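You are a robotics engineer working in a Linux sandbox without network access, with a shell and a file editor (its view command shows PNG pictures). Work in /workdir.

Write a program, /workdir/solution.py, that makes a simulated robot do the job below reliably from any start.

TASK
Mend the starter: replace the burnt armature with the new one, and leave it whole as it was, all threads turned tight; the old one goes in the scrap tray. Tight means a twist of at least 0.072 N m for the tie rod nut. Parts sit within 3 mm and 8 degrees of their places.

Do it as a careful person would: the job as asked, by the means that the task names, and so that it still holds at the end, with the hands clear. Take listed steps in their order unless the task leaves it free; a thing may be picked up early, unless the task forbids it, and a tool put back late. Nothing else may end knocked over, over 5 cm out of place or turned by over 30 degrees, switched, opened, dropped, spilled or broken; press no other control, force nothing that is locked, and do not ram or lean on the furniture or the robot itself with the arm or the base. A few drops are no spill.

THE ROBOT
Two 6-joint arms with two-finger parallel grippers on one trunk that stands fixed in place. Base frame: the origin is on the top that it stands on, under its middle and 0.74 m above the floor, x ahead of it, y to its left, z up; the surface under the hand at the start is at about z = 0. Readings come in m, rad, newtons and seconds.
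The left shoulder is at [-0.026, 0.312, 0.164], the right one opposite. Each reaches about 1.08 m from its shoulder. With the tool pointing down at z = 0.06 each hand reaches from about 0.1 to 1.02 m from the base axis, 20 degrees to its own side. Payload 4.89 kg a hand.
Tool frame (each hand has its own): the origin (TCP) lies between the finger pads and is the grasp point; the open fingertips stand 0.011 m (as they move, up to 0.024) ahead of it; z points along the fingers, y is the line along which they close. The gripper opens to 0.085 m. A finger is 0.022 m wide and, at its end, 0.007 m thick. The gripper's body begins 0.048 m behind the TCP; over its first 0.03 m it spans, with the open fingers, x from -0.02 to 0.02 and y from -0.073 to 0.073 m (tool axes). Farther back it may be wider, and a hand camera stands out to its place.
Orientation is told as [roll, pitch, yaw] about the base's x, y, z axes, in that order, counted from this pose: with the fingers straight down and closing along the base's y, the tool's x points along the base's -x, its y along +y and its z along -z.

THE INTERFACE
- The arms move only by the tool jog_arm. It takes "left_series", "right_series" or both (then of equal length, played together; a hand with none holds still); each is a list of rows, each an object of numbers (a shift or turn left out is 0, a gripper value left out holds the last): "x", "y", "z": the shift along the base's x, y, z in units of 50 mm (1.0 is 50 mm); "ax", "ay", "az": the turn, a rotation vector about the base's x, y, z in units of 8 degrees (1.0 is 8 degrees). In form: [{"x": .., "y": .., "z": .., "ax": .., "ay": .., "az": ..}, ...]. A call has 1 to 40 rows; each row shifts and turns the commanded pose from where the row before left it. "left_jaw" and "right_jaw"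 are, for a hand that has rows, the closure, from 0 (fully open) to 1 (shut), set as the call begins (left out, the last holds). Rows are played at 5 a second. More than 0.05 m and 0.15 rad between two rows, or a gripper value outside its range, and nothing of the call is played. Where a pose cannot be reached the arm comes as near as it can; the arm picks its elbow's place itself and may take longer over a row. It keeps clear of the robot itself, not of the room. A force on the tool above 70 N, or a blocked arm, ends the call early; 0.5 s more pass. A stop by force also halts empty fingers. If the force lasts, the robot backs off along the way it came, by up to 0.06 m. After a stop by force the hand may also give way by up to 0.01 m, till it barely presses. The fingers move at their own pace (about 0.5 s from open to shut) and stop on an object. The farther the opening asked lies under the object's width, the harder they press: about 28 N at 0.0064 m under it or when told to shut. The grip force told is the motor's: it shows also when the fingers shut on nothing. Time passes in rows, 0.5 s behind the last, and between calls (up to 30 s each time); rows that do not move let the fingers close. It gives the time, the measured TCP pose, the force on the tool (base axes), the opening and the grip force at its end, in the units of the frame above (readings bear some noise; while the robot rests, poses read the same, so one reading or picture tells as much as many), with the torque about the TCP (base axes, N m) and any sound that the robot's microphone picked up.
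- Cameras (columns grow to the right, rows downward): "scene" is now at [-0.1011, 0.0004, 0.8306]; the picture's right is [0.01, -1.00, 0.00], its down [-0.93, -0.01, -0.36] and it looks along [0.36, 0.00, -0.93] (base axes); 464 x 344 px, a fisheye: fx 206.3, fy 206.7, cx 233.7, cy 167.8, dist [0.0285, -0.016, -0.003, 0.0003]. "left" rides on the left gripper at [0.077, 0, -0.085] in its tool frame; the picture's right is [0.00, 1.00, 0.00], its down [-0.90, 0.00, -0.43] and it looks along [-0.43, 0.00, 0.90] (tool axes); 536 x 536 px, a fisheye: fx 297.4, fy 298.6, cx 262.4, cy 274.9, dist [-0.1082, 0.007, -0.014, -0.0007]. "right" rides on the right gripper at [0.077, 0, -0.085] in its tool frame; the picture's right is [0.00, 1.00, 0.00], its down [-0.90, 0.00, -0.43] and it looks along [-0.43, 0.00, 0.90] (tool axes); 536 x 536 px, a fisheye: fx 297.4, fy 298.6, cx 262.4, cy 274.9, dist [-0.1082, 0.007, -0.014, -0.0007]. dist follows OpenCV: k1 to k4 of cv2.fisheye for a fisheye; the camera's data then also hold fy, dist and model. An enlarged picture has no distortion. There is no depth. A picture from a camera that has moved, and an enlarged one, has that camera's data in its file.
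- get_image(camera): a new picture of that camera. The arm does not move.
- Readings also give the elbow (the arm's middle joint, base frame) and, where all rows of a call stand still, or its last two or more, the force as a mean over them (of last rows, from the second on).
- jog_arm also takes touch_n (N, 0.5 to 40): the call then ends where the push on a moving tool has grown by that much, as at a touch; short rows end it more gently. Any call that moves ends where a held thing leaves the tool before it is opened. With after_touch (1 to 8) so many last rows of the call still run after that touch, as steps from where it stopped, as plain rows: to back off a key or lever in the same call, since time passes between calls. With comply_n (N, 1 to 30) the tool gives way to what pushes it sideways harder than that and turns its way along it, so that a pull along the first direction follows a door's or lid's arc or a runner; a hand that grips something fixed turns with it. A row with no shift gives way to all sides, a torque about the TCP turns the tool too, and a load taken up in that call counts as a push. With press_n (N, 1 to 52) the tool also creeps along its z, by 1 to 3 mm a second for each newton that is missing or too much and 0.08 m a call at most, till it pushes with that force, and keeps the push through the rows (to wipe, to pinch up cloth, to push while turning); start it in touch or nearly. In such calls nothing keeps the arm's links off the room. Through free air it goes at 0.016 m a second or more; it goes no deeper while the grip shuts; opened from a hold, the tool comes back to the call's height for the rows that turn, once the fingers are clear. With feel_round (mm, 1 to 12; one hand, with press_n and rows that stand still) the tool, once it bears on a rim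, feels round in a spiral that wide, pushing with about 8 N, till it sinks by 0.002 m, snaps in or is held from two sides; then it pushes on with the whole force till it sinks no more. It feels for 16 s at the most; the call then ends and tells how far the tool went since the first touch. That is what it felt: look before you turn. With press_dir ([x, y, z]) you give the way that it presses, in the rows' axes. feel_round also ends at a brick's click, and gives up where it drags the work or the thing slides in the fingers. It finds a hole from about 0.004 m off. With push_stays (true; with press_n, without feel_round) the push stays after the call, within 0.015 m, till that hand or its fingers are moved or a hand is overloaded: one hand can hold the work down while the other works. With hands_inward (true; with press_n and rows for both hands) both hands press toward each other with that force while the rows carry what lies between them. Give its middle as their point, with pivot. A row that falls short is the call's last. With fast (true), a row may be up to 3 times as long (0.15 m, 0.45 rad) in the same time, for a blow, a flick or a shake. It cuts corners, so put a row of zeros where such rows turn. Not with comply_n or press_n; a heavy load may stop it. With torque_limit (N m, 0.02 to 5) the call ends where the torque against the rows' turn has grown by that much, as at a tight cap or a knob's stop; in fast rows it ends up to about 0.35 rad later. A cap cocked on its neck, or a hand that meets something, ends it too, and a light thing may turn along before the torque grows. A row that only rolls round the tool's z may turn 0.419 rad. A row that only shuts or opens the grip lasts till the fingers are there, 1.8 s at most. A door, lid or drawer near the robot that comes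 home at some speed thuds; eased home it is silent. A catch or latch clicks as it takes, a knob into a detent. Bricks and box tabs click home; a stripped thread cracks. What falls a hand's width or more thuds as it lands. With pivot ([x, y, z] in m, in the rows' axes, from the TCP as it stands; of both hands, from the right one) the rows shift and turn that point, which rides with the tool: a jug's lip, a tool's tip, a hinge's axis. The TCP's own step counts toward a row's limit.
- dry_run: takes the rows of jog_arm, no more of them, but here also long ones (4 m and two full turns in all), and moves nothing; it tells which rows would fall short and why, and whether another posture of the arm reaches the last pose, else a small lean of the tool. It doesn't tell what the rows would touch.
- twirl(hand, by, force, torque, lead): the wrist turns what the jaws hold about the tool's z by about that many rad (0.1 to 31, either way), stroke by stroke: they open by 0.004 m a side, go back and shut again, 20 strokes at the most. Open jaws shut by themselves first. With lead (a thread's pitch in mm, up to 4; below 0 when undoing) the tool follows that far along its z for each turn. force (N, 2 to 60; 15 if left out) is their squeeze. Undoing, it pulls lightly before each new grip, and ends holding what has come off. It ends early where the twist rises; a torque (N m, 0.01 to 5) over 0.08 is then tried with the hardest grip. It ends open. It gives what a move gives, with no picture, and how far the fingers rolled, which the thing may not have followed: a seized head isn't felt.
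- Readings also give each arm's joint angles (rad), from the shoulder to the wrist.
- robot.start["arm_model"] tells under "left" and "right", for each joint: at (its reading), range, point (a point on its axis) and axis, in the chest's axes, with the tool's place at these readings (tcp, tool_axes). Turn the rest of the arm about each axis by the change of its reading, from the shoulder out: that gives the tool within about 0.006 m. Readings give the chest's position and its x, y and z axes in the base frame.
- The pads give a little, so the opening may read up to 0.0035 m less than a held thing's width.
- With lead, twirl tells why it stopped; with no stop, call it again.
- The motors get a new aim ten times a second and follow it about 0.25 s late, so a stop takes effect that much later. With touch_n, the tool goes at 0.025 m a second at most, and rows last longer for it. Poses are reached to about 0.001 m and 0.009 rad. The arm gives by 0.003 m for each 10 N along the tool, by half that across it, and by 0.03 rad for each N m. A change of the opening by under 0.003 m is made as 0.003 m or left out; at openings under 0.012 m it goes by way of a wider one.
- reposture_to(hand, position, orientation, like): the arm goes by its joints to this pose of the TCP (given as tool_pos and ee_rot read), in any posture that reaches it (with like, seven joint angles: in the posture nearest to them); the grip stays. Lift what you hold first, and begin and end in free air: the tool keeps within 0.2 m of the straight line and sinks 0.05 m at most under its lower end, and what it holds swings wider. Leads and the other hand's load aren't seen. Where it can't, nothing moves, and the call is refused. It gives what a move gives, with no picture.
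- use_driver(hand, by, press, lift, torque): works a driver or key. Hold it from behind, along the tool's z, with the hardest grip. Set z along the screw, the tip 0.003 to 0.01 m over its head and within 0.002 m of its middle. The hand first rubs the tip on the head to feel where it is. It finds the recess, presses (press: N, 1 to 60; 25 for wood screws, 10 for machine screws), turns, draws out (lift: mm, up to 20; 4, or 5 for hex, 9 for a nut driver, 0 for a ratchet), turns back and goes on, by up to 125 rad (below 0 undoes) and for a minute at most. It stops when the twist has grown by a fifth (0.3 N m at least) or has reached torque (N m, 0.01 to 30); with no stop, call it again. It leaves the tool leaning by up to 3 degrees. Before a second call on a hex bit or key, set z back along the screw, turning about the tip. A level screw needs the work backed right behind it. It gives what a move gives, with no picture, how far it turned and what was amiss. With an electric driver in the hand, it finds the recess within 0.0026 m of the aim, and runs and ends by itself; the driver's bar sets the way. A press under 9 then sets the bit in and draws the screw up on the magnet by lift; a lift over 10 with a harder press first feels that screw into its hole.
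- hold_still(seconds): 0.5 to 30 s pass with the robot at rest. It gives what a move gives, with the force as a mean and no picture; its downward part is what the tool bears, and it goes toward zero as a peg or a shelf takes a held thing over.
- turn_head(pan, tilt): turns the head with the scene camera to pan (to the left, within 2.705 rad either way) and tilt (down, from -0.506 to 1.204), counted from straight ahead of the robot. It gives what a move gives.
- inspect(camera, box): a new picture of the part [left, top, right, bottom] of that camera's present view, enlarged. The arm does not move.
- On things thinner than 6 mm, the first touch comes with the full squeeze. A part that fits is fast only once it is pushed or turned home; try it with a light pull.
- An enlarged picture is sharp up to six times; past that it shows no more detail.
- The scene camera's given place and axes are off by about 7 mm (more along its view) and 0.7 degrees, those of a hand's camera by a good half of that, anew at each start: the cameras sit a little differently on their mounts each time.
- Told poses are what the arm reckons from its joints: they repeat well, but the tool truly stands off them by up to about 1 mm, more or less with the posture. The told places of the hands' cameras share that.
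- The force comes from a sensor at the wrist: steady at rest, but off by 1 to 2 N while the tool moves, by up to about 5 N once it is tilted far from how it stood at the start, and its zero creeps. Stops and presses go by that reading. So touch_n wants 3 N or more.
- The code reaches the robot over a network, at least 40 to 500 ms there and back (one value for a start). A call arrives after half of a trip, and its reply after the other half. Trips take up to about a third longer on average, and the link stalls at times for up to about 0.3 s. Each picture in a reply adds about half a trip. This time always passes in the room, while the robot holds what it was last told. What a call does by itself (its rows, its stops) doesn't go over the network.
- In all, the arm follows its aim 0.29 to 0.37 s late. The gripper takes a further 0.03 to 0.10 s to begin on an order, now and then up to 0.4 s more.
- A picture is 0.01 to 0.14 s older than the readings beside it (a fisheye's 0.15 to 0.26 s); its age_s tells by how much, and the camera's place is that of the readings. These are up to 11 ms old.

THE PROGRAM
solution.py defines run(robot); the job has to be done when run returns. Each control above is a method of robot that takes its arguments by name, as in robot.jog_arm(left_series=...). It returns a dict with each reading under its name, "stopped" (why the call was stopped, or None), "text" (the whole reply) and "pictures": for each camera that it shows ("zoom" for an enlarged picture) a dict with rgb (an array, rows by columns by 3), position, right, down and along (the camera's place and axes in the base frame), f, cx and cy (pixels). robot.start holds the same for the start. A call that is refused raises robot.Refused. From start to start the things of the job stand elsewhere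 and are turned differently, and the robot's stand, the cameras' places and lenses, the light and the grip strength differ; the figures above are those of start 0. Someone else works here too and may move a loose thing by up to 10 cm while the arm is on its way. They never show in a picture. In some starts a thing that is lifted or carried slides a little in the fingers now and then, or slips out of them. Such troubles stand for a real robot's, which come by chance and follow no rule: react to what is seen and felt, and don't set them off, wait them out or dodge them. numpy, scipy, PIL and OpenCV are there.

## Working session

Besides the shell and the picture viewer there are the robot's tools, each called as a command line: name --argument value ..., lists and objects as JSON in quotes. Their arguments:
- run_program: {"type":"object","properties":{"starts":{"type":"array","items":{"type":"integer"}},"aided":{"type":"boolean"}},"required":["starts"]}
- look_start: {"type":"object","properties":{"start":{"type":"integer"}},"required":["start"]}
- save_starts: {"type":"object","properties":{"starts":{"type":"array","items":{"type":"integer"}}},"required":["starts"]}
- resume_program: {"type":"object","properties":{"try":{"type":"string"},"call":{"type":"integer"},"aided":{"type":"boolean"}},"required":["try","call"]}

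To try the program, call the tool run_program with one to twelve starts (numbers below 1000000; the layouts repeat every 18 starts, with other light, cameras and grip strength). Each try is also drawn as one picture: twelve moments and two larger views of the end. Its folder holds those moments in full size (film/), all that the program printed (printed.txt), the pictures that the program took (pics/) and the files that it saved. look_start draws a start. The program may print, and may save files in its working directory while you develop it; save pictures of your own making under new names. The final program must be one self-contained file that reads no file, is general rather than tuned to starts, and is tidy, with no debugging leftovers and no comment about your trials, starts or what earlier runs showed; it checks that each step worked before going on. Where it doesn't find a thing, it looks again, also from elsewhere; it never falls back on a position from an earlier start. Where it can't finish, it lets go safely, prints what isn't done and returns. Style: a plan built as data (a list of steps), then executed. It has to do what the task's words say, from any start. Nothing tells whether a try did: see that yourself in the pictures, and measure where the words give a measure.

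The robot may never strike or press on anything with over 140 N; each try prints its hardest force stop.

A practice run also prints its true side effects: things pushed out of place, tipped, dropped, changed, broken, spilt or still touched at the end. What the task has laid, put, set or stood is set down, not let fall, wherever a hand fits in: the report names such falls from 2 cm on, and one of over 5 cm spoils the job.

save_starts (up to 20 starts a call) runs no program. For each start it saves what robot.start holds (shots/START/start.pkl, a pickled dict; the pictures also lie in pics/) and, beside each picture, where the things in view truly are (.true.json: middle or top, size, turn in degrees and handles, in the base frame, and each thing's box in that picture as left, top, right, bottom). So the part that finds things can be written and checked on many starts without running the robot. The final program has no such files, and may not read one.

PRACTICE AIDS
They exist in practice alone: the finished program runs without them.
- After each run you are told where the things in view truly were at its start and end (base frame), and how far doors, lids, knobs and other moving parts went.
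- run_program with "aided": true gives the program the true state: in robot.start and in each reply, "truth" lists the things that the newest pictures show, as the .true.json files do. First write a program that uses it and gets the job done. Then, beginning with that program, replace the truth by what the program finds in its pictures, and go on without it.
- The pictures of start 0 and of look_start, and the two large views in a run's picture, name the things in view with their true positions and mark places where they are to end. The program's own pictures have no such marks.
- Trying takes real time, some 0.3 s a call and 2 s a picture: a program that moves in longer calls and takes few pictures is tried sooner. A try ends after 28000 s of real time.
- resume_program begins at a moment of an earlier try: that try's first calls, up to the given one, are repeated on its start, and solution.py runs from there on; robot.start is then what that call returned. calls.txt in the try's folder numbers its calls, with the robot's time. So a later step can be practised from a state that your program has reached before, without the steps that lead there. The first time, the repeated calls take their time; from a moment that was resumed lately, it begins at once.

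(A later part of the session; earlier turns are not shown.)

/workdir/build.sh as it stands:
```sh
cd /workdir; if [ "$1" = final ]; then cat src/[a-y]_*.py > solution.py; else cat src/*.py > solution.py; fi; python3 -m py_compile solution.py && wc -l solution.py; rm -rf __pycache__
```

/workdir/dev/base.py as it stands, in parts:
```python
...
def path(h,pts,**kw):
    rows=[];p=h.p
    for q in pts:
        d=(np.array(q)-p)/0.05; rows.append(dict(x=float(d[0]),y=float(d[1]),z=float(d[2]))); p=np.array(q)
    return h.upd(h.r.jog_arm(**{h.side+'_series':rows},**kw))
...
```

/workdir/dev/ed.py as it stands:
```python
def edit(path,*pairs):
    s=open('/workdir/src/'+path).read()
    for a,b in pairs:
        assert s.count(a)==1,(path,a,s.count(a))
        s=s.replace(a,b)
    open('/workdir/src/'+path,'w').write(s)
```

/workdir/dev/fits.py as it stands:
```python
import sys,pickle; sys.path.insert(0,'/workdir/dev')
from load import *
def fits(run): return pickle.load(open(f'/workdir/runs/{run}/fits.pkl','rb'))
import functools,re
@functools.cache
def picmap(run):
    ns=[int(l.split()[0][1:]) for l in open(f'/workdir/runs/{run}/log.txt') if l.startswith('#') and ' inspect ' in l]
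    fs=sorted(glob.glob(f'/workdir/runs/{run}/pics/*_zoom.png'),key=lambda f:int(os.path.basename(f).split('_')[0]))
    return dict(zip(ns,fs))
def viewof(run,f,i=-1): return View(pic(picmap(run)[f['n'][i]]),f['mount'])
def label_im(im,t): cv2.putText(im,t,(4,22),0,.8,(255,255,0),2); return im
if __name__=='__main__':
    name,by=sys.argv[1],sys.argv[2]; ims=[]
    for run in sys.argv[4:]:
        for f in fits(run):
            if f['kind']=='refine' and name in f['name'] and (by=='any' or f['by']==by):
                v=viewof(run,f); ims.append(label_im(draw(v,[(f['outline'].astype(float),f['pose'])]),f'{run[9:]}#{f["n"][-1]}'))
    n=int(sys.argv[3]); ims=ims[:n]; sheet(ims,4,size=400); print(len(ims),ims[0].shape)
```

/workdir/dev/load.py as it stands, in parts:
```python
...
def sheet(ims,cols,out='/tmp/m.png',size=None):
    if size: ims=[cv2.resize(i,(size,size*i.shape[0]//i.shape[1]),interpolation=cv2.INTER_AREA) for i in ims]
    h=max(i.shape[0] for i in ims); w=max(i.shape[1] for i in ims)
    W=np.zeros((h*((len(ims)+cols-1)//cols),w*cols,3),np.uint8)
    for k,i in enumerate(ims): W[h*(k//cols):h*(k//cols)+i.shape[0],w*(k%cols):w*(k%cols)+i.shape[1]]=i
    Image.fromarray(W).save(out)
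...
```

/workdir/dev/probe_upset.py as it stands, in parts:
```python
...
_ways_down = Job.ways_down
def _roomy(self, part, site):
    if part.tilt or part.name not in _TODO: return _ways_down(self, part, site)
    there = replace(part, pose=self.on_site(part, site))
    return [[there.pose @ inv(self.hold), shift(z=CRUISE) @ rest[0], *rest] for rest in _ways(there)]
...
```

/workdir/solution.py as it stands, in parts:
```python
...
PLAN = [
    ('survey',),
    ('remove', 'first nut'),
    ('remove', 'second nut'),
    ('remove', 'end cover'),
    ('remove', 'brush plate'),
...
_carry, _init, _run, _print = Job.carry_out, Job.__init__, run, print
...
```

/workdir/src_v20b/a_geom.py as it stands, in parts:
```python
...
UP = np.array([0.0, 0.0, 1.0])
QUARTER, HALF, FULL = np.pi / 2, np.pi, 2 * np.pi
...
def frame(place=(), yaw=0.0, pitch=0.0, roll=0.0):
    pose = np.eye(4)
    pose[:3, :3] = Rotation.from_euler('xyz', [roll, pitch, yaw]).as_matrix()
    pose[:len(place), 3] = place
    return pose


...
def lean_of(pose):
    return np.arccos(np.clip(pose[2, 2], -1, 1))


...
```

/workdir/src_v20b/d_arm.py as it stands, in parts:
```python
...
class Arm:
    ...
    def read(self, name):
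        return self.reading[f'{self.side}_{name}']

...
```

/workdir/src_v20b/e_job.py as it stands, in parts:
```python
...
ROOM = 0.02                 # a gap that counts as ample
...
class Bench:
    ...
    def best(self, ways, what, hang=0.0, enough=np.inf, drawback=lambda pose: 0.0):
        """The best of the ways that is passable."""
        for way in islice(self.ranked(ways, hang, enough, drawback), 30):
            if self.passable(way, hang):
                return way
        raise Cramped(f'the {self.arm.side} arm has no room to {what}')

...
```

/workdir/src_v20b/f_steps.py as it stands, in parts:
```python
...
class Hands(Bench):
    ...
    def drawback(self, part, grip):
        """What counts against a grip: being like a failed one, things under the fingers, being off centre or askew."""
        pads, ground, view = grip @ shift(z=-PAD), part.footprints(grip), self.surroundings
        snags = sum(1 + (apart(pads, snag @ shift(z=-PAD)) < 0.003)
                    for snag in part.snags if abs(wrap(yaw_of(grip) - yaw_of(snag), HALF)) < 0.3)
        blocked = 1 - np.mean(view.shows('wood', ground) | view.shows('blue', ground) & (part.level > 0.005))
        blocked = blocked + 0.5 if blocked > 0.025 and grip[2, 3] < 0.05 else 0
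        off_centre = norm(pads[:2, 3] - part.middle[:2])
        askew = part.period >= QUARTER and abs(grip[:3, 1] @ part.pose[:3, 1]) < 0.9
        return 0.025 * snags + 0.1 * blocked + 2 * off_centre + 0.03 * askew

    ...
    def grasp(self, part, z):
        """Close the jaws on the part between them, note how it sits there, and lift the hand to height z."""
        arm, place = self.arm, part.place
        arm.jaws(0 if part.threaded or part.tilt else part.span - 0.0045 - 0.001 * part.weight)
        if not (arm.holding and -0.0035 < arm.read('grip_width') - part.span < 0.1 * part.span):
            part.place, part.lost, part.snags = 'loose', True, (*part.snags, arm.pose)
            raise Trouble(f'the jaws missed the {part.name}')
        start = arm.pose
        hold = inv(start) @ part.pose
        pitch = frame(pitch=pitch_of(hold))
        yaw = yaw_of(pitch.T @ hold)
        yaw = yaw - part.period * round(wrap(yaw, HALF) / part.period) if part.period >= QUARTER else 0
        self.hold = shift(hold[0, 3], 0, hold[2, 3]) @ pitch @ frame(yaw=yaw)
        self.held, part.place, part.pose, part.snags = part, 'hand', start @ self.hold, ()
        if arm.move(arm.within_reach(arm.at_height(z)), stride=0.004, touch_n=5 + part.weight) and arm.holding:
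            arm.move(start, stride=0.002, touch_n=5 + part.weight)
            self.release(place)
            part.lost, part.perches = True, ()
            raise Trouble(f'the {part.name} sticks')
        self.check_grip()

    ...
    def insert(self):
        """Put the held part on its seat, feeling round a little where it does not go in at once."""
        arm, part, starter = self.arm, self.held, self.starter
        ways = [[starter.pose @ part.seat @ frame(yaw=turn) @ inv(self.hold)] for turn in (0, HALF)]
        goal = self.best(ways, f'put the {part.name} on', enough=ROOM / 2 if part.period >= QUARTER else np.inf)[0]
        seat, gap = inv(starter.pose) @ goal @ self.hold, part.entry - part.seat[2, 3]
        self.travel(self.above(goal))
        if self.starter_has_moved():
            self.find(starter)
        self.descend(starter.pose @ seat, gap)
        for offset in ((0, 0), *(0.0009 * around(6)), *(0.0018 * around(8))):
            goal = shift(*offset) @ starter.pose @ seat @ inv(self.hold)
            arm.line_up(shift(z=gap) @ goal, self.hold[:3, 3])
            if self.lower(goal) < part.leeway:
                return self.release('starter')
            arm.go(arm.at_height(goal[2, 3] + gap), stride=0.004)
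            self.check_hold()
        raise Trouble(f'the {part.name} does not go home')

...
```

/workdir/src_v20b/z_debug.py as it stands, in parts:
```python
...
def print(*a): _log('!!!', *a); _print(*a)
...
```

```bash
cd /workdir; cat dev/o.py | head -30; python3 - <<'E'
import sys; sys.path.insert(0,'/workdir/dev')
from fits import *
pm=picmap('025_start39'); ns=[n for n in pm if 355<n<400]; print(ns)
sheet([label_im(np.array(Image.open(pm[n]).convert('RGB')),str(n)) for n in ns if n in (367,372) or n>394][:3],3,size=500)
E
```

```text
# pictures with the fitted outline: size run:n,n ...
import sys; sys.path.insert(0,'/workdir/dev')
from fits import *
ims=[]
for a in sys.argv[3:]:
    run,ns=a.split(':'); F=fits(run)
    for n in ns.split(','):
        raw=n.endswith('r'); n=int(n.rstrip('r')); v=View(pic(picmap(run)[n])); fs=[f for f in F if f['n'][-1]==n and f['outline'] is not None]; items=[]
        if fs and not raw: v.mount=fs[-1]['mount']; items=[(fs[-1]['outline'].astype(float),fs[-1]['pose'])]
        ims.append(label_im(draw(v,items),f'{run[9:]}#{n}'))
sheet(ims,int(sys.argv[2]),size=int(sys.argv[1]))
[359, 363, 367, 372, 383, 385, 398]
```

View /tmp/m.png

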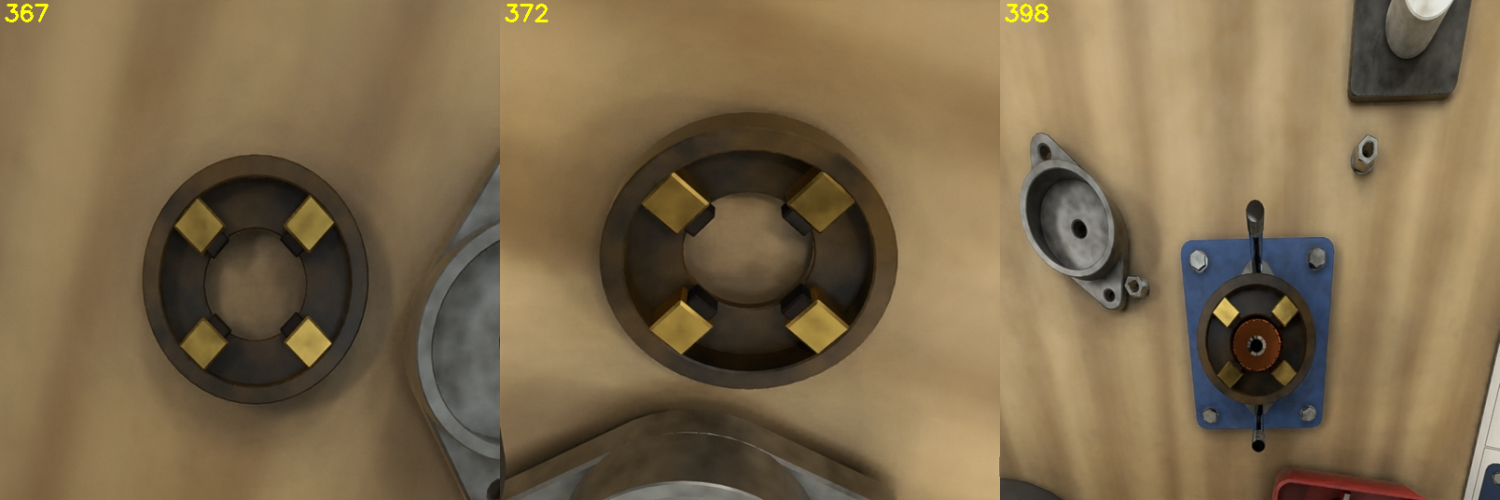

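```bash
cd /workdir; python3 dev/brief.py 025_start43 'fit.*cover' | cut -c1-900; python3 dev/brief.py 025_start46 'fit.*brush|run_down' | cut -c1-600;  python3 dev/brief.py 025_start51 'remove.*second' | cut -c1-600; python3 dev/brief.py 025_start37 'fit.*brush|run_down.*first' | cut -c1-600; python3 dev/brief.py 025_start39 'cover' | cut -c1-700
```

```text
025_start43 
fit [end cover] e366(217 -34 0 y125 l0) e374(217 -34 0 y125 l0) e379(216 -35 0 y125 l0) G(l0 w57.9) !end cover does not go home
   REL(z29 l15) e508(131 -116 0 y112 l0) e516(132 -117 0 y113 l0) e521(131 -116 0 y112 l0) G(l0 w57.9) REL(z134 l0)
025_start46 
fit [brush plate] e311(96 -226 0 y14 l0) e319(96 -225 0 y14 l0) e324(96 -226 0 y15 l0) G(l0 w55.6) !left arm was stopped: stopped in row
   e344(168 -299 3 y55 l0) e352(168 -299 3 y55 l0) e357(168 -299 0 y54 l0) G(l0 w55.6) !brush plate has left jaws
   e380(168 -299 3 y54 l0) e388(168 -299 3 y54 l0) e393(168 -299 0 y54 l0) G(l0 w55.6) !left arm was stopped: stopped in row
   e416(255 -384 96 y100 l0) e424(256 -384 96 y100 l0) e429(256 -384 92 y100 l0) G(l0 w55.6) !brush plate has left jaws
   e453(255 -384 96 y100 l0) e461(255 -383 96 y100 l0) e466(256 -383 93 y100 l0) G(l0 w55.6) REL(z120 l0) 
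run_down [first nut] e562(289 -118 0 y-54 l0) e570(289 -118 0 y-54 l0) e575(288 -118 0 y-54 l0) G(l20 w12.0) !left arm fell short
   REL(z27 l20) e615(264 -262 0 y35 l0) e623(264 -262 0 y28 l0) e628(265 -262 0 y28 l0) G(l0 w12.0) REL(z161 l0) e657(256 -345 134 y89 l0) tw e672(256 -345 130 y80 l0) tw e686(256 -344 127 y80 l0) tw e699(256 -344 127 y95 l0) 
run_down [second nut] e703(253 -143 0 y32 l0) e711(253 -142 0 y32 l0) e716(253 -142 0 y32 l0) G(l0 w12.0) REL(z162 l0) e741(255 -422 134 y90 l0) tw e757(256 -422 130 y82 l0) tw e776(255 -422 129 y82 l0) tw e796(255 -422 128 y82 l0)
025_start51 
remove [second nut] e118(255 -425 127 y83 l0) tw e135(255 -425 128 y81 l0) tw e154(254 -425 130 y75 l0) tw G(l0 w13.6) !jaws missed second nut
   e176(254 -425 128 y86 l0) e189(254 -425 133 y89 l0) tw G(l0 w12.1) REL(z26 l0) e216(229 -226 0 y-57 l0)
025_start37 
fit [brush plate] e326(312 -118 0 y128 l0) e334(313 -118 0 y128 l0) e339(313 -118 0 y129 l0) G(l0 w50.4) !jaws missed brush plate
   e355(297 -56 3 y128 l0) e363(298 -56 3 y128 l0) e368(297 -56 0 y127 l0) G(l0 w55.6) REL(z118 l0) 
run_down [first nut] e442(275 -178 0 y-58 l0) e450(276 -179 0 y-44 l0) e455(275 -179 0 y-58 l0) G(l0 w12.0) !first nut has left jaws
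   e475(275 -179 -0 y-68 l0) e483(275 -179 -0 y-47 l0) e488(275 -179 0 y-60 l0) G(l0 w12.0) REL(z161 l0) e511(305 -246 132 y90 l0) tw e525(305 -246 131 y90 l0) tw e543(305 -245 127 y97 l0) tw e561(305 -245 129 y97 l0)
025_start39 
remove [end cover] G(l0 w58.1) !end cover has left jaws
   e214(187 -164 24 y107 l180) 
fit [end cover] e402(187 -164 24 y107 l180) e405(187 -164 24 y109 l180) e409(187 -164 24 y107 l180) e414(187 -164 27 y108 l180) G(l45 w58.1) REL(z55 l55) e439(174 -97 -3 y80 l0) e447(174 -97 -3 y80 l0) e452(174 -97 -0 y80 l0) G(l0 w58.1) REL(z134 l0)
```

```bash
cd /workdir; awk '/=== STEP fit \[.end/,/!!!/' runs/025_start43/log.txt | grep -v "search" | grep "refine\|lower\|HOLD\|!!!\|grasp" | cut -c1-150 | head -50; echo; grep -B8 "fell short" runs/025_start46/log.txt | cut -c1-260; echo;  grep -B8 "jaws missed" runs/025_start51/log.txt | cut -c1-420
```

```text
   refine end cover [216.7 -34.2 0.0 y124.9 l0.0]  
   refine starter [255.3 -234.2 0.0 y89.9 l0.0]  
   refine end cover [216.8 -34.1 0.0 y124.9 l0.0]  
   refine end cover [216.4 -34.8 0.0 y125.1 l0.0]  
#384 t887 jaws<grasp<take<fit jog_arm series=3,ft_jaw=0.382 [216.1 -34.6 29.0 y-54.9 l0.4] F[0.9, 0.1, 0.3] Mz0.0 w0.0579 g17.3
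#385 t896 grasp<take<fit jog_arm series=40,ouch_n=6.0 [216.5 -35.1 184.8 y-54.9 l0.4] F[0.7, -0.9, -1.8] Mz0.0 w0.0579 g17.7
   refine held end cover [254.8 -233.3 167.8 y-90.4 l0.2] slip [-0.6 -0.0 0.8 y-0.2 l0.3] 
#398 t911 lower<insert<fit jog_arm series=40,ouch_n=5.0 [255.3 -234.5 153.8 y-90.2 l0.5] F[1.4, -0.4, 0.1] Mz0.01 w0.0579 g17.7 STOP stopped in row 13
   refine held end cover [255.6 -233.7 144.7 y-90.0 l0.8] slip [0.2 -0.0 -0.3 y0.2 l1.3] 
#404 t919 lower<insert<fit jog_arm series=40,ouch_n=5.0 [255.8 -234.4 154.7 y-90.2 l0.5] F[0.8, -0.5, -1.3] Mz0.02 w0.0579 g18.0 STOP stopped in row 1
   refine held end cover [256.5 -232.7 145.5 y-90.4 l0.2] slip [-0.7 0.3 1.3 y-0.2 l0.4] 
#410 t927 lower<insert<fit jog_arm series=40,ouch_n=5.0 [255.6 -233.9 155.1 y-90.2 l0.5] F[1.0, 0.0, -0.9] Mz0.02 w0.0579 g18.2 STOP stopped in row 12
   refine held end cover [256.1 -234.9 142.7 y-90.6 l1.2] slip [1.2 0.4 -1.1 y-0.4 l1.7] 
#415 t934 lower<insert<fit jog_arm series=40,ouch_n=5.0 [254.6 -233.8 154.4 y-90.2 l0.5] F[1.2, -0.5, -0.4] Mz0.02 w0.0579 g18.1 STOP stopped in row 1
   refine held end cover [255.7 -234.0 142.8 y-90.6 l1.3] slip [1.2 0.2 -1.2 y-0.4 l1.8] 
#420 t941 lower<insert<fit jog_arm series=40,ouch_n=5.0 [254.5 -234.4 153.3 y-90.1 l0.6] F[1.5, -2.4, -1.7] Mz0.04 w0.0579 g18.6 STOP stopped in row 1
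   refine held end cover [254.5 -236.2 142.8 y-89.9 l11.0] slip [3.0 0.2 -2.2 y0.2 l10.6] 
   HOLD [0.5 0.0 -29.0 y-180.0 l0.3] -> [1.5 0.3 -31.1 y-179.8 l10.3]
#427 t950 lower<insert<fit jog_arm series=40,ouch_n=5.0 [254.7 -227.8 155.9 y-90.1 l10.4] F[1.4, -0.7, 0.3] Mz-0.02 w0.0579 g18.1 STOP stopped in row 
   refine held end cover [254.7 -226.9 147.7 y-90.0 l10.7] slip [-3.8 0.2 2.5 y0.1 l0.4] 
   HOLD [1.5 0.3 -31.1 y-179.8 l10.3] -> [-0.8 0.5 -30.5 y-179.7 l10.0]
#433 t958 lower<insert<fit jog_arm series=40,ouch_n=5.0 [255.5 -231.2 154.2 y-90.6 l10.3] F[1.1, -0.9, -0.5] Mz-0.02 w0.0579 g17.6 STOP stopped in row
   refine held end cover [255.0 -232.2 148.0 y-90.6 l10.0] slip [-1.5 -0.4 2.6 y-0.0 l0.3] 
#440 t967 lower<insert<fit jog_arm series=40,ouch_n=5.0 [257.0 -229.5 155.9 y-90.6 l10.4] F[0.9, -0.2, 0.9] Mz0.0 w0.0579 g17.7 STOP stopped in row 12
   refine held end cover [256.5 -231.0 148.6 y-90.6 l10.2] slip [-1.2 0.0 2.6 y-0.0 l0.1] 
#446 t975 lower<insert<fit jog_arm series=40,ouch_n=5.0 [256.5 -228.4 155.7 y-90.6 l10.4] F[0.7, -1.0, 1.4] Mz0.0 w0.0579 g17.8 STOP stopped in row 12
   refine held end cover [256.0 -229.7 148.2 y-90.6 l10.3] slip [-1.7 -0.3 2.4 y0.0 l0.1] 
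#451 t982 lower<insert<fit jog_arm series=40,ouch_n=5.0 [254.7 -227.9 155.8 y-90.6 l10.4] F[1.4, -0.7, 0.8] Mz-0.01 w0.0579 g18.1 STOP stopped in row 
   refine held end cover [254.7 -228.6 147.7 y-90.6 l10.5] slip [-1.3 -0.2 2.1 y-0.0 l0.2] 
#458 t990 lower<insert<fit jog_arm series=40,ouch_n=5.0 [253.6 -227.5 155.8 y-90.6 l10.4] F[1.1, -1.1, 0.4] Mz-0.01 w0.0579 g18.0 STOP stopped in row 
   refine held end cover [253.0 -229.5 147.5 y-90.6 l10.6] slip [-1.2 -0.1 2.2 y0.0 l0.3] 
#465 t999 lower<insert<fit jog_arm series=40,ouch_n=5.0 [253.4 -230.3 155.1 y-90.6 l10.4] F[1.4, -1.2, 0.3] Mz-0.03 w0.0579 g18.2 STOP stopped in row 
   refine held end cover [252.0 -231.2 147.7 y-90.6 l10.5] slip [-1.4 -0.2 2.1 y0.0 l0.2] 
#470 t1006 lower<insert<fit jog_arm series=40,ouch_n=5.0 [254.1 -231.2 154.1 y-90.5 l10.4] F[2.0, -1.3, -0.1] Mz-0.01 w0.0579 g17.9 STOP stopped in ro
   refine held end cover [253.4 -232.1 148.2 y-90.5 l10.4] slip [-1.5 -0.3 2.5 y0.1 l0.1] 
#478 t1017 lower<insert<fit jog_arm series=40,ouch_n=5.0 [255.3 -231.8 150.4 y-90.6 l10.3] F[0.6, -1.3, -0.7] Mz-0.02 w0.0579 g17.0 STOP stopped in ro
   refine held end cover [255.2 -232.5 147.8 y-90.5 l4.9] slip [-1.5 -0.1 2.6 y0.1 l5.4] 
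   HOLD [-0.8 0.5 -30.5 y-179.7 l10.0] -> [-1.5 0.4 -30.5 y-179.6 l15.4]
#484 t1026 lower<insert<fit jog_arm series=40,ouch_n=5.0 [255.8 -229.6 154.2 y-90.7 l15.3] F[0.6, -2.3, -0.1] Mz-0.08 w0.0579 g17.8 STOP stopped in ro
   refine held end cover [256.3 -231.1 147.6 y-90.6 l15.7] slip [-1.8 -0.1 2.3 y-0.0 l0.5] 
   HOLD [-1.5 0.4 -30.5 y-179.6 l15.4] -> [-1.7 0.4 -30.3 y-179.6 l14.9]
!!! fit: the end cover does not go home

#587 t1290 jaws<grasp<take<fit jog_arm series=3,ft_jaw=1.0 [294.0 -117.7 27.5 y6.0 l20.0] F[0.7, -1.2, -1.0] Mz-0.01 w0.012 g34.4
#588 t1299 grasp<take<fit jog_arm series=39,ouch_n=5.0 [293.9 -117.0 183.0 y6.0 l20.0] F[0.9, -1.1, -0.8] Mz-0.03 w0.012 g33.5
#590 t1302 travel<insert<fit jog_arm series=13 [253.6 -341.3 183.3 y-90.5 l19.9] F[2.1, 2.0, 1.1] Mz0.15 w0.012 g33.2
#591 t1304 picture<starter_has_moved<insert<fit hold_still econds=0.5 [253.9 -341.2 183.3 y-90.5 l19.8] F[1.9, 2.0, 1.4] Mz0.15 w0.012 g34.3
#592 t0 picture<starter_has_moved<insert<fit inspect camera=left,box=[202, 225, 332, 355]
   search held first nut r8 [255.9 -383.9 0.0 y89.5 l0.0] score 0.93 cpu 0.0
#593 t1305 descend<insert<fit jog_arm series=4,ouch_n=4.0 [253.6 -340.5 172.2 y-90.5 l20.2] F[1.4, 2.0, 1.5] Mz0.12 w0.012 g33.9
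#594 t1306 line_up<insert<fit jog_arm series=1 [253.0 -341.3 173.2 y-90.5 l20.2] F[2.1, 1.6, 0.7] Mz0.15 w0.012 g33.2
!!! run_down: the left arm fell short

#157 t494 line_up<straddle<unscrew jog_arm series=1 [254.1 -424.3 192.1 y-44.6 l0.0] F[0.6, -0.3, 0.2] Mz0.0 w0.0219 g0.0
#158 t494 line_up<straddle<unscrew jog_arm series=1 [255.0 -424.9 191.2 y-44.6 l0.0] F[0.7, -0.2, 0.2] Mz0.0 w0.0219 g0.0
#159 t498 straddle<unscrew<take jog_arm series=12,ouch_n=5 [255.3 -424.9 156.8 y-44.6 l0.0] F[0.4, -0.1, 0.1] Mz0.0 w0.0219 g0.1
#160 t498 line_up<straddle<unscrew jog_arm series=1 [253.7 -425.1 155.6 y-44.6 l0.0] F[0.8, 0.0, 0.9] Mz0.0 w0.0219 g0.1
#161 t499 line_up<straddle<unscrew jog_arm series=1 [254.1 -424.4 156.8 y-44.6 l0.0] F[0.4, -0.1, 0.2] Mz0.0 w0.0219 g0.0
#162 t500 line_up<straddle<unscrew jog_arm series=1 [255.0 -424.6 156.2 y-44.6 l0.0] F[0.4, -0.2, 0.5] Mz0.0 w0.0219 g0.0
#163 t536 unscrew<take<set_aside<remove twirl hand=left,by=-31,force=20,torque=1.0,lead=-1.0 [255.0 -424.2 163.6 y85.1 l0.3] F[0.9, 0.1, -0.5] Mz0.0 w0.0136 g36.6 STOP it has come off its thread and is still held TEXT fingers rolled: -8.552 | strokes: 4
#164 t537 jaws<grasp<take<set_aside jog_arm series=3,ft_jaw=1.0 [255.0 -424.2 163.6 y85.1 l0.3] F[0.9, 0.0, -0.5] Mz-0.01 w0.0136 g36.8
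!!! remove: the jaws missed the second nut
```

```bash
cd /workdir; sed -n '/^#570 /,/^#587 /p' runs/025_start46/log.txt | cut -c1-190 | grep -v "line_up"; python3 - <<'E'
import re,glob,collections
C=collections.defaultdict(collections.Counter)
for f in glob.glob('/workdir/runs/02[0-5]*/log.txt'):
    for blk in open(f).read().split('=== STEP ')[1:]:
        h=blk.split('\n')[0]
        if 'nut' in h:
            n=len(re.findall(r' twirl ',blk)) if 'tighten' not in h else len(re.findall(r'jaws<tighten jog_arm series=3,\w+=1.0',blk))
            C[h][n]+=1
for h,c in C.items(): print(h,sorted(c.items()))
E
```

```text
#570 t0 picture<look<examine<find inspect camera=left,box=[221, 92, 310, 181]
   search first nut r8 [289.4 -117.9 0.0 y-53.8 l0.0] score 0.70 cpu 0.1
   refine first nut [289.2 -117.8 0.0 y-53.8 l0.0]  
#572 t1274 travel<sight<take jog_arm series=9,ft_jaw=0.741 [288.6 -117.2 180.3 y6.3 l0.1] F[0.3, -0.5, 0.2] Mz0.02 w0.0216 g0.0
#573 t1275 travel<sight<take jog_arm series=3 [289.0 -118.0 61.5 y6.2 l0.2] F[0.3, 0.5, 0.4] Mz0.03 w0.0216 g0.2
#574 t1276 picture<sight<take<fit hold_still econds=0.5 [289.1 -117.9 61.6 y6.2 l0.0] F[0.3, 0.5, 0.5] Mz0.04 w0.0216 g0.0
#575 t0 picture<sight<take<fit inspect camera=left,box=[222, 231, 311, 320]
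   search first nut r2 [289.9 -117.8 -4.0 y-53.8 l0.0] score 0.79 cpu 0.1
   search first nut r2 [288.5 -117.8 9.0 y-32.3 l180.0] score 0.53 cpu 0.1
   refine first nut [288.0 -117.9 0.0 y-53.9 l0.0]  
#582 t1285 straddle<take<fit jog_arm series=12,ouch_n=5 [294.0 -117.8 26.5 y6.0 l20.0] F[0.9, -1.8, -0.1] Mz-0.03 w0.0216 g0.1
#587 t1290 jaws<grasp<take<fit jog_arm series=3,ft_jaw=1.0 [294.0 -117.7 27.5 y6.0 l20.0] F[0.7, -1.2, -1.0] Mz-0.01 w0.012 g34.4
remove ['first nut'] [(3, 24)]
upset ['first nut'] [(0, 6)]
remove ['second nut'] [(3, 23), (4, 1)]
run_down ['first nut'] [(3, 19)]
run_down ['second nut'] [(0, 1), (2, 7), (3, 11)]
tighten ['first nut'] [(1, 17), (2, 1)]
tighten ['second nut'] [(1, 14), (2, 3), (3, 1)]
```

```bash
cd /workdir; cat > /tmp/e2.py <<'E'
import sys; sys.path.insert(0,'/workdir/dev')
from ed import edit
edit('f_steps.py',
("< 0.1 * part.span):","< 0.001 + 0.08 * part.span):"),
("things under the fingers, being off centre or askew.\"\"\"","things under the fingers, or not being square.\"\"\""),
("        return 0.025 * snags + 0.1 * blocked + 2 * off_centre + 0.03 * askew",
 "        lean = 0 if part.tilt else lean_of(grip)\n        return 0.025 * snags + 0.1 * blocked + 2 * off_centre + 0.03 * askew + 0.02 * lean"),
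('''        ways = [[starter.pose @ part.seat @ frame(yaw=turn) @ inv(self.hold)] for turn in (0, HALF)]
        goal = self.best(ways, f'put the {part.name} on', enough=ROOM / 2 if part.period >= QUARTER else np.inf)[0]
        seat, gap = inv(starter.pose) @ goal @ self.hold, part.entry - part.seat[2, 3]
''','''        gap = part.entry - part.seat[2, 3]
        ways = [[starter.pose @ part.seat @ frame(UP * z, turn) @ inv(self.hold) for z in (0, gap)] for turn in (0, HALF)]
        goal = self.best(ways, f'put the {part.name} on', enough=ROOM / 2 if part.period >= QUARTER else np.inf)[0]
        seat = inv(starter.pose) @ goal @ self.hold
'''))
E
python3 /tmp/e2.py; cat dev/probe_upset.py
```

```text
def _fake(part):
    if part.lying: return part.resting((*part.middle[:2], part.level), yaw_of(part.pose) + HALF, part.tilt)
    return part.resting((*part.middle[:2], part.level), yaw_of(part.pose), HALF)
def _ways(part): return replace(part, pose=_fake(part)).turnings()
_ways_down = Job.ways_down
def _roomy(self, part, site):
    if part.tilt or part.name not in _TODO: return _ways_down(self, part, site)
    there = replace(part, pose=self.on_site(part, site))
    return [[there.pose @ inv(self.hold), shift(z=CRUISE) @ rest[0], *rest] for rest in _ways(there)]
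Job.ways_down = _roomy
_TODO = {}
def _upset(self, part, times):
    for k in range(times):
        self.sight(part, _ways)
        if k and not part.lying: _log('PROBE not lying'); break
        part.pose = _fake(part)
        _, lifted, turned, end = self.straddle(part, Part.turnings)
        self.grasp(part, lifted[2, 3]); self.arm.go(turned, stride=0.01); self.lower(end); self.release('loose')
        part.lost = True
    self.find(part); _log('PROBE result', part.name, _p(part.pose))
def _step(self, part):
    times = _TODO.pop(part.name, 0)
    try: times and _upset(self, part, times)
    except Trouble as e: _log('PROBE trouble', e); part.lost = True; self.recover()
def _pick(self):
    k = int(abs(self.robot.start['left_tool_pos'][0]) * 1e4) % 2
    _TODO.update({'brush plate': 1}); _log('PROBE', _TODO)
def _other(self):
    self.use(self.other(self.arm)); self.find(self.starter); _log('PROBE other', _p(self.starter.pose))
Job.upset, Job.pick, Job.swap = _step, _pick, _other
PLAN[-1:-1] = [('swap',)]
PLAN[2:2] = [('upset', 'first nut')]
PLAN[5:5] = [('upset', 'end cover')]
PLAN[7:7] = [('upset', 'brush plate')]
PLAN[1:1] = [('pick',)]
```

```bash
cd /workdir; python3 - <<'E'
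s=open('dev/probe_upset.py').read()
s=s.replace("def _roomy(self, part, site):","def _roomy(self, part, site, turning):").replace("_ways_down(self, part, site)\n","_ways_down(self, part, site, turning)\n")
s=s.replace("_TODO.update({'brush plate': 1})","_TODO.update({'brush plate': 1, 'end cover': k, 'first nut': 1 - k})")
s=s.replace("PLAN[-1:-1] = [('swap',)]\n","PLAN[-4:-1] = []\n")
open('dev/probe_upset.py','w').write(s)
E
bash build.sh; cat dev/probe_upset.py >> solution.py; python3 -c "
exec(open('solution.py').read()); _print(PLAN)"; rm -f log.txt
```

```text
1565 solution.py
[('survey',), ('pick',), ('remove', 'first nut'), ('upset', 'first nut'), ('remove', 'second nut'), ('remove', 'end cover'), ('upset', 'end cover'), ('remove', 'brush plate'), ('upset', 'brush plate'), ('scrap', 'burnt armature'), ('fit', 'new armature'), ('fit', 'brush plate'), ('fit', 'end cover'), ('run_down', 'first nut'), ('withdraw',)]
```

run_program --starts '[0,3,7,12,13,5]' --aided true

```text
start 0: the program ran to its end; ended at 1696 s after 710 calls; force stops 0; side effects: none; picture: runs/026_start0/film.png
truly, at the start (base frame, m): new armature middle [0.255, -0.289, 0.054], turned 7.0 degrees; brush plate middle [0.355, -0.235, 0.099], turned -90.0 degrees; end cover middle [0.355, -0.235, 0.118], turned -90.0 degrees; tie rod nut middle [0.355, -0.196, 0.134], turned -90.0 degrees; tie rod nut middle [0.355, -0.274, 0.134], turned -90.0 degrees; scrap top [0.384, -0.428, 0.004], turned -91.0 degrees; scrap tray middle [0.384, -0.428, 0.02], turned -91.0 degrees; starter case middle [0.355, -0.235, 0.071], turned -90.0 degrees; armature stand middle [0.44, -0.04, 0.015], turned -90.0 degrees; thrust collar middle [0.46, 0.115, 0.022], turned -90.0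 degrees; black gear middle [0.377, 0.135, 0.019], turned -90.0 degrees; shaft nut middle [0.28, 0.145, 0.018], turned -90.0 degrees; thrust collar middle [0.46, 0.177, 0.022], turned -90.0 degrees; small splined gear middle [0.37, 0.23, 0.019], turned -90.0 degrees; starter motor leaflet middle [0.646, -0.264, 0.133], turned -94.0 degrees; bronze bush middle [0.455, 0.238, 0.02], turned -90.0 degrees
truly, at the end (base frame, m): new armature middle [0.354, -0.234, 0.067], turned -82.0 degrees; brush plate middle [0.355, -0.234, 0.099], turned -90.0 degrees; end cover middle [0.355, -0.234, 0.119], turned -90.0 degrees; tie rod nut middle [0.355, -0.195, 0.134], turned 149.0 degrees; tie rod nut middle [0.299, -0.141, 0.006], turned 125.0 degrees; burnt armature middle [0.39, -0.418, 0.024], turned -15.0 degrees; scrap top [0.384, -0.429, 0.004], turned -91.0 degrees; black gear middle [0.377, 0.135, 0.019], turned -90.0 degrees; shaft nut middle [0.28, 0.145, 0.018], turned -90.0 degrees; small splined gear middle [0.37, 0.23, 0.019], turned -90.0 degrees; thrust collar middle [0.46, 0.177, 0.022], turned -90.0 degrees; thrust collar middle [0.46, 0.115, 0.022], turned -90.0 degrees; seal sleeve middle [0.28, 0.225, 0.017], turned -90.0 degrees; bronze bush middle [0.455, 0.238, 0.02], turned -90.0 degrees; gearbox mainshaft middle [0.365, 0.35, 0.104], turned -90.0 degrees; armature stand middle [0.44, -0.04, 0.015], turned -90.0 degrees
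The starter is mended and the burnt armature is in the scrap tray.

start 3: the program ran to its end; ended at 1640 s after 753 calls; force stops 0; side effects: none; picture: runs/026_start3/film.png
truly, at the start (base frame, m): new armature middle [0.246, -0.083, 0.054], turned -14.0 degrees; brush plate middle [0.305, -0.235, 0.099], turned -90.0 degrees; end cover middle [0.305, -0.235, 0.118], turned -90.0 degrees; tie rod nut middle [0.305, -0.196, 0.134], turned -90.0 degrees; tie rod nut middle [0.305, -0.274, 0.134], turned -90.0 degrees; scrap top [0.371, -0.419, 0.004], turned -99.0 degrees; starter motor leaflet middle [0.586, -0.26, 0.133], turned -87.0 degrees; starter case middle [0.305, -0.235, 0.071], turned -90.0 degrees; scrap tray middle [0.371, -0.419, 0.02], turned -99.0 degrees; armature stand middle [0.39, -0.04, 0.015], turned -90.0 degrees; thrust collar middle [0.41, 0.115, 0.022], turned -90.0 degrees; thrust collar middle [0.41, 0.177, 0.022], turned -90.0 degrees; black gear middle [0.327, 0.135, 0.019], turned -90.0 degrees
truly, at the end (base frame, m): new armature middle [0.305, -0.235, 0.067], turned -55.0 degrees; brush plate middle [0.305, -0.235, 0.099], turned -1.0 degrees; end cover middle [0.305, -0.234, 0.119], turned -90.0 degrees; tie rod nut middle [0.305, -0.196, 0.134], turned 21.0 degrees; tie rod nut middle [0.204, -0.214, 0.006], turned 174.0 degrees; burnt armature middle [0.375, -0.408, 0.024], turned -8.0 degrees; scrap top [0.371, -0.419, 0.004], turned -99.0 degrees; black gear middle [0.327, 0.135, 0.019], turned -90.0 degrees; thrust collar middle [0.41, 0.177, 0.022], turned -90.0 degrees; thrust collar middle [0.41, 0.115, 0.022], turned -90.0 degrees; small splined gear middle [0.32, 0.23, 0.019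], turned -90.0 degrees; bronze bush middle [0.405, 0.238, 0.02], turned -90.0 degrees; shaft nut middle [0.23, 0.145, 0.018], turned -90.0 degrees; seal sleeve middle [0.23, 0.225, 0.017], turned -90.0 degrees; gearbox mainshaft middle [0.315, 0.35, 0.104], turned -90.0 degrees; armature stand middle [0.39, -0.04, 0.015], turned -90.0 degrees
fit: the new armature has left the jaws
fit: the brush plate is no longer there
The starter is mended and the burnt armature is in the scrap tray.

start 7: the program ran to its end; ended at 1199 s after 536 calls; force stops 0; side effects: none; picture: runs/026_start7/film.png
truly, at the start (base frame, m): new armature middle [0.141, -0.236, 0.054], turned 138.0 degrees; brush plate middle [0.255, -0.235, 0.099], turned -90.0 degrees; end cover middle [0.255, -0.235, 0.118], turned -90.0 degrees; tie rod nut middle [0.255, -0.196, 0.134], turned -90.0 degrees; tie rod nut middle [0.255, -0.274, 0.134], turned -90.0 degrees; scrap top [0.281, -0.397, 0.004], turned -91.0 degrees; armature stand middle [0.34, -0.04, 0.015], turned -90.0 degrees; starter motor leaflet middle [0.532, -0.254, 0.133], turned -88.0 degrees; thrust collar middle [0.36, 0.115, 0.022], turned -90.0 degrees; starter case middle [0.255, -0.235, 0.071], turned -90.0 degrees; black gear middle [0.277, 0.135, 0.019], turned -90.0 degrees; thrust collar middle [0.36, 0.177, 0.022], turned -90.0 degrees; scrap tray middle [0.281, -0.397, 0.02], turned -91.0 degrees; shaft nut middle [0.18, 0.145, 0.018], turned -90.0 degrees; bronze bush middle [0.355, 0.238, 0.02], turned -90.0 degrees
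truly, at the end (base frame, m): new armature middle [0.254, -0.235, 0.067], turned 93.0 degrees; brush plate middle [0.254, -0.235, 0.099], turned 0.0 degrees; end cover middle [0.225, -0.011, 0.029], turned 169.0 degrees; tie rod nut middle [0.288, -0.106, 0.006], turned -83.0 degrees; tie rod nut middle [0.24, -0.106, 0.006], turned 33.0 degrees; burnt armature middle [0.287, -0.382, 0.023], turned -174.0 degrees; scrap top [0.281, -0.399, 0.004], turned -91.0 degrees; thrust collar middle [0.36, 0.177, 0.022], turned -90.0 degrees; thrust collar middle [0.36, 0.115, 0.022], turned -90.0 degrees; black gear middle [0.277, 0.135, 0.019], turned -90.0 degrees; bronze bush middle [0.355, 0.238, 0.02], turned -90.0 degrees; small splined gear middle [0.27, 0.23, 0.019], turned -90.0 degrees; shaft nut middle [0.18, 0.145, 0.018], turned -90.0 degrees; gearbox mainshaft middle [0.265, 0.35, 0.104], turned -90.0 degrees; seal sleeve middle [0.18, 0.225, 0.017], turned -90.0 degrees; mainshaft leaflet middle [0.559, 0.35, 0.133], turned -90.0 degrees
remove: the left arm was stopped: stopped in row 5 (left hand): the held thing left the tool; the commanded pose is now the measured one
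fit: the left arm was stopped: stopped in row 14 (left hand): the held thing left the tool; the commanded pose is now the measured one
fit: the left arm finds no bare spot for the end cover
fit: the left arm finds no bare spot for the end cover
fit: the left arm finds no bare spot for the end cover
fit: the left arm finds no bare spot for the end cover
fit: the left arm finds no bare spot for the end cover
fit: the left arm finds no bare spot for the end cover
fit: the left arm finds no bare spot for the end cover
Not done: fit end cover; run_down first nut; withdraw

start 12: the program ran to its end; ended at 1621 s after 721 calls; force stops 0; side effects: none; picture: runs/026_start12/film.png
truly, at the start (base frame, m): new armature middle [0.125, -0.169, 0.054], turned -120.0 degrees; brush plate middle [0.255, -0.235, 0.099], turned -90.0 degrees; end cover middle [0.255, -0.235, 0.118], turned -90.0 degrees; tie rod nut middle [0.255, -0.196, 0.134], turned -90.0 degrees; tie rod nut middle [0.255, -0.274, 0.134], turned -90.0 degrees; scrap top [0.267, -0.402, 0.004], turned -88.0 degrees; scrap tray middle [0.267, -0.402, 0.02], turned -88.0 degrees; starter case middle [0.255, -0.235, 0.071], turned -90.0 degrees; starter motor leaflet middle [0.537, -0.103, 0.133], turned -90.0 degrees; armature stand middle [0.34, -0.04, 0.015], turned -90.0 degrees; thrust collar middle [0.36, 0.115, 0.022], turned -90.0 degrees; black gear middle [0.277, 0.135, 0.019], turned -90.0 degrees; thrust collar middle [0.36, 0.177, 0.022], turned -90.0 degrees
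truly, at the end (base frame, m): new armature middle [0.255, -0.234, 0.067], turned -121.0 degrees; brush plate middle [0.255, -0.234, 0.099], turned -90.0 degrees; end cover middle [0.255, -0.234, 0.12], turned -91.0 degrees; tie rod nut middle [0.255, -0.195, 0.134], turned -167.0 degrees; tie rod nut middle [0.278, -0.093, 0.006], turned -58.0 degrees; burnt armature middle [0.276, -0.394, 0.024], turned -27.0 degrees; scrap top [0.267, -0.403, 0.004], turned -88.0 degrees; thrust collar middle [0.36, 0.177, 0.022], turned -90.0 degrees; thrust collar middle [0.36, 0.115, 0.022], turned -90.0 degrees; black gear middle [0.277, 0.135, 0.019], turned -90.0 degrees; bronze bush middle [0.355, 0.238, 0.02], turned -90.0 degrees; small splined gear middle [0.27, 0.23, 0.019], turned -90.0 degrees; shaft nut middle [0.18, 0.145, 0.018], turned -90.0 degrees; gearbox mainshaft middle [0.265, 0.35, 0.104], turned -90.0 degrees; seal sleeve middle [0.18, 0.225, 0.017], turned -90.0 degrees; mainshaft leaflet middle [0.559, 0.35, 0.133], turned -90.0 degrees
remove: the left arm finds no bare spot for the brush plate
fit: the end cover is no longer there
The starter is mended and the burnt armature is in the scrap tray.

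start 13: the program ran to its end; ended at 4374 s after 1587 calls; force stops 0; side effects: none; picture: runs/026_start13/film.png
truly, at the start (base frame, m): new armature middle [0.352, -0.102, 0.054], turned -136.0 degrees; brush plate middle [0.355, -0.235, 0.099], turned -90.0 degrees; end cover middle [0.355, -0.235, 0.118], turned -90.0 degrees; tie rod nut middle [0.355, -0.196, 0.134], turned -90.0 degrees; tie rod nut middle [0.355, -0.274, 0.134], turned -90.0 degrees; scrap top [0.434, -0.422, 0.004], turned -83.0 degrees; starter case middle [0.355, -0.235, 0.071], turned -90.0 degrees; scrap tray middle [0.434, -0.422, 0.02], turned -83.0 degrees; starter motor leaflet middle [0.623, -0.275, 0.133], turned -90.0 degrees; armature stand middle [0.44, -0.04, 0.015], turned -90.0 degrees; thrust collar middle [0.46, 0.115, 0.022], turned -90.0 degrees; black gear middle [0.377, 0.135, 0.019], turned -90.0 degrees; thrust collar middle [0.46, 0.177, 0.022], turned -90.0 degrees
truly, at the end (base frame, m): new armature middle [0.354, -0.234, 0.067], turned 179.0 degrees; brush plate middle [0.355, -0.235, 0.099], turned 179.0 degrees; end cover middle [0.355, -0.234, 0.119], turned -90.0 degrees; tie rod nut middle [0.355, -0.195, 0.134], turned -172.0 degrees; tie rod nut middle [0.227, -0.178, 0.006], turned 178.0 degrees; burnt armature middle [0.431, -0.412, 0.024], turned 6.0 degrees; scrap top [0.434, -0.422, 0.004], turned -83.0 degrees; black gear middle [0.377, 0.135, 0.019], turned -90.0 degrees; shaft nut middle [0.28, 0.145, 0.018], turned -90.0 degrees; small splined gear middle [0.37, 0.23, 0.019], turned -90.0 degrees; thrust collar middle [0.46, 0.177, 0.022], turned -90.0 degrees; thrust collar middle [0.46, 0.115, 0.022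], turned -90.0 degrees; seal sleeve middle [0.28, 0.225, 0.017], turned -90.0 degrees; bronze bush middle [0.455, 0.238, 0.02], turned -90.0 degrees; gearbox mainshaft middle [0.365, 0.35, 0.104], turned -90.0 degrees; armature stand middle [0.44, -0.04, 0.015], turned -90.0 degrees
run_down: the first nut is no longer there
run_down: the fingers met something on their way to the first nut
run_down: the fingers met something on their way to the first nut
run_down: the first nut is no longer there
run_down: the first nut is no longer there
The starter is mended and the burnt armature is in the scrap tray.

start 5: the program ran to its end; ended at 3452 s after 1329 calls; force stops 0; side effects: none; picture: runs/026_start5/film.png
truly, at the start (base frame, m): new armature middle [0.464, -0.311, 0.054], turned 141.0 degrees; brush plate middle [0.355, -0.385, 0.099], turned -90.0 degrees; end cover middle [0.355, -0.385, 0.118], turned -90.0 degrees; tie rod nut middle [0.355, -0.346, 0.134], turned -90.0 degrees; tie rod nut middle [0.355, -0.424, 0.134], turned -90.0 degrees; scrap top [0.35, -0.57, 0.004], turned -93.0 degrees; black gear middle [0.377, -0.015, 0.019], turned -90.0 degrees; thrust collar middle [0.46, -0.035, 0.022], turned -90.0 degrees; thrust collar middle [0.46, 0.027, 0.022], turned -90.0 degrees; starter case middle [0.355, -0.385, 0.071], turned -90.0 degrees; shaft nut middle [0.28, -0.005, 0.018], turned -90.0 degrees; small splined gear middle [0.37, 0.08, 0.019], turned -90.0 degrees; bronze bush middle [0.455, 0.088, 0.02], turned -90.0 degrees; armature stand middle [0.44, -0.19, 0.015], turned -90.0 degrees; seal sleeve middle [0.28, 0.075, 0.017], turned -90.0 degrees; scrap tray middle [0.35, -0.57, 0.02], turned -93.0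 degrees
truly, at the end (base frame, m): new armature middle [0.355, -0.385, 0.067], turned 52.0 degrees; brush plate middle [0.354, -0.384, 0.099], turned 0.0 degrees; end cover middle [0.35, -0.156, 0.029], turned -137.0 degrees; tie rod nut middle [0.373, -0.202, 0.006], turned -76.0 degrees; tie rod nut middle [0.337, -0.228, 0.006], turned -168.0 degrees; burnt armature middle [0.346, -0.558, 0.024], turned 27.0 degrees; scrap top [0.351, -0.573, 0.004], turned -93.0 degrees; gearbox mainshaft middle [0.365, 0.2, 0.104], turned -90.0 degrees; small splined gear middle [0.37, 0.08, 0.019], turned -90.0 degrees; seal sleeve middle [0.28, 0.075, 0.017], turned -90.0 degrees; bronze bush middle [0.455, 0.088, 0.02], turned -90.0 degrees; double sliding gear middle [0.37, 0.32, 0.029], turned -90.0 degrees; thrust collar middle [0.46, 0.027, 0.022], turned -90.0 degrees; black gear middle [0.377, -0.015, 0.019], turned -90.0 degrees; shaft nut middle [0.28, -0.005, 0.018], turned -90.0 degrees; thrust collar middle [0.46, -0.035, 0.022], turned -90.0 degrees
remove: the brush plate has left the jaws
fit: the end cover is no longer there
fit: the end cover is no longer there
fit: the end cover is no longer there
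fit: the end cover is no longer there
fit: the end cover is no longer there
fit: the end cover is no longer there
fit: the end cover is no longer there
fit: the end cover is no longer there
Not done: fit end cover; run_down first nut; withdraw
```

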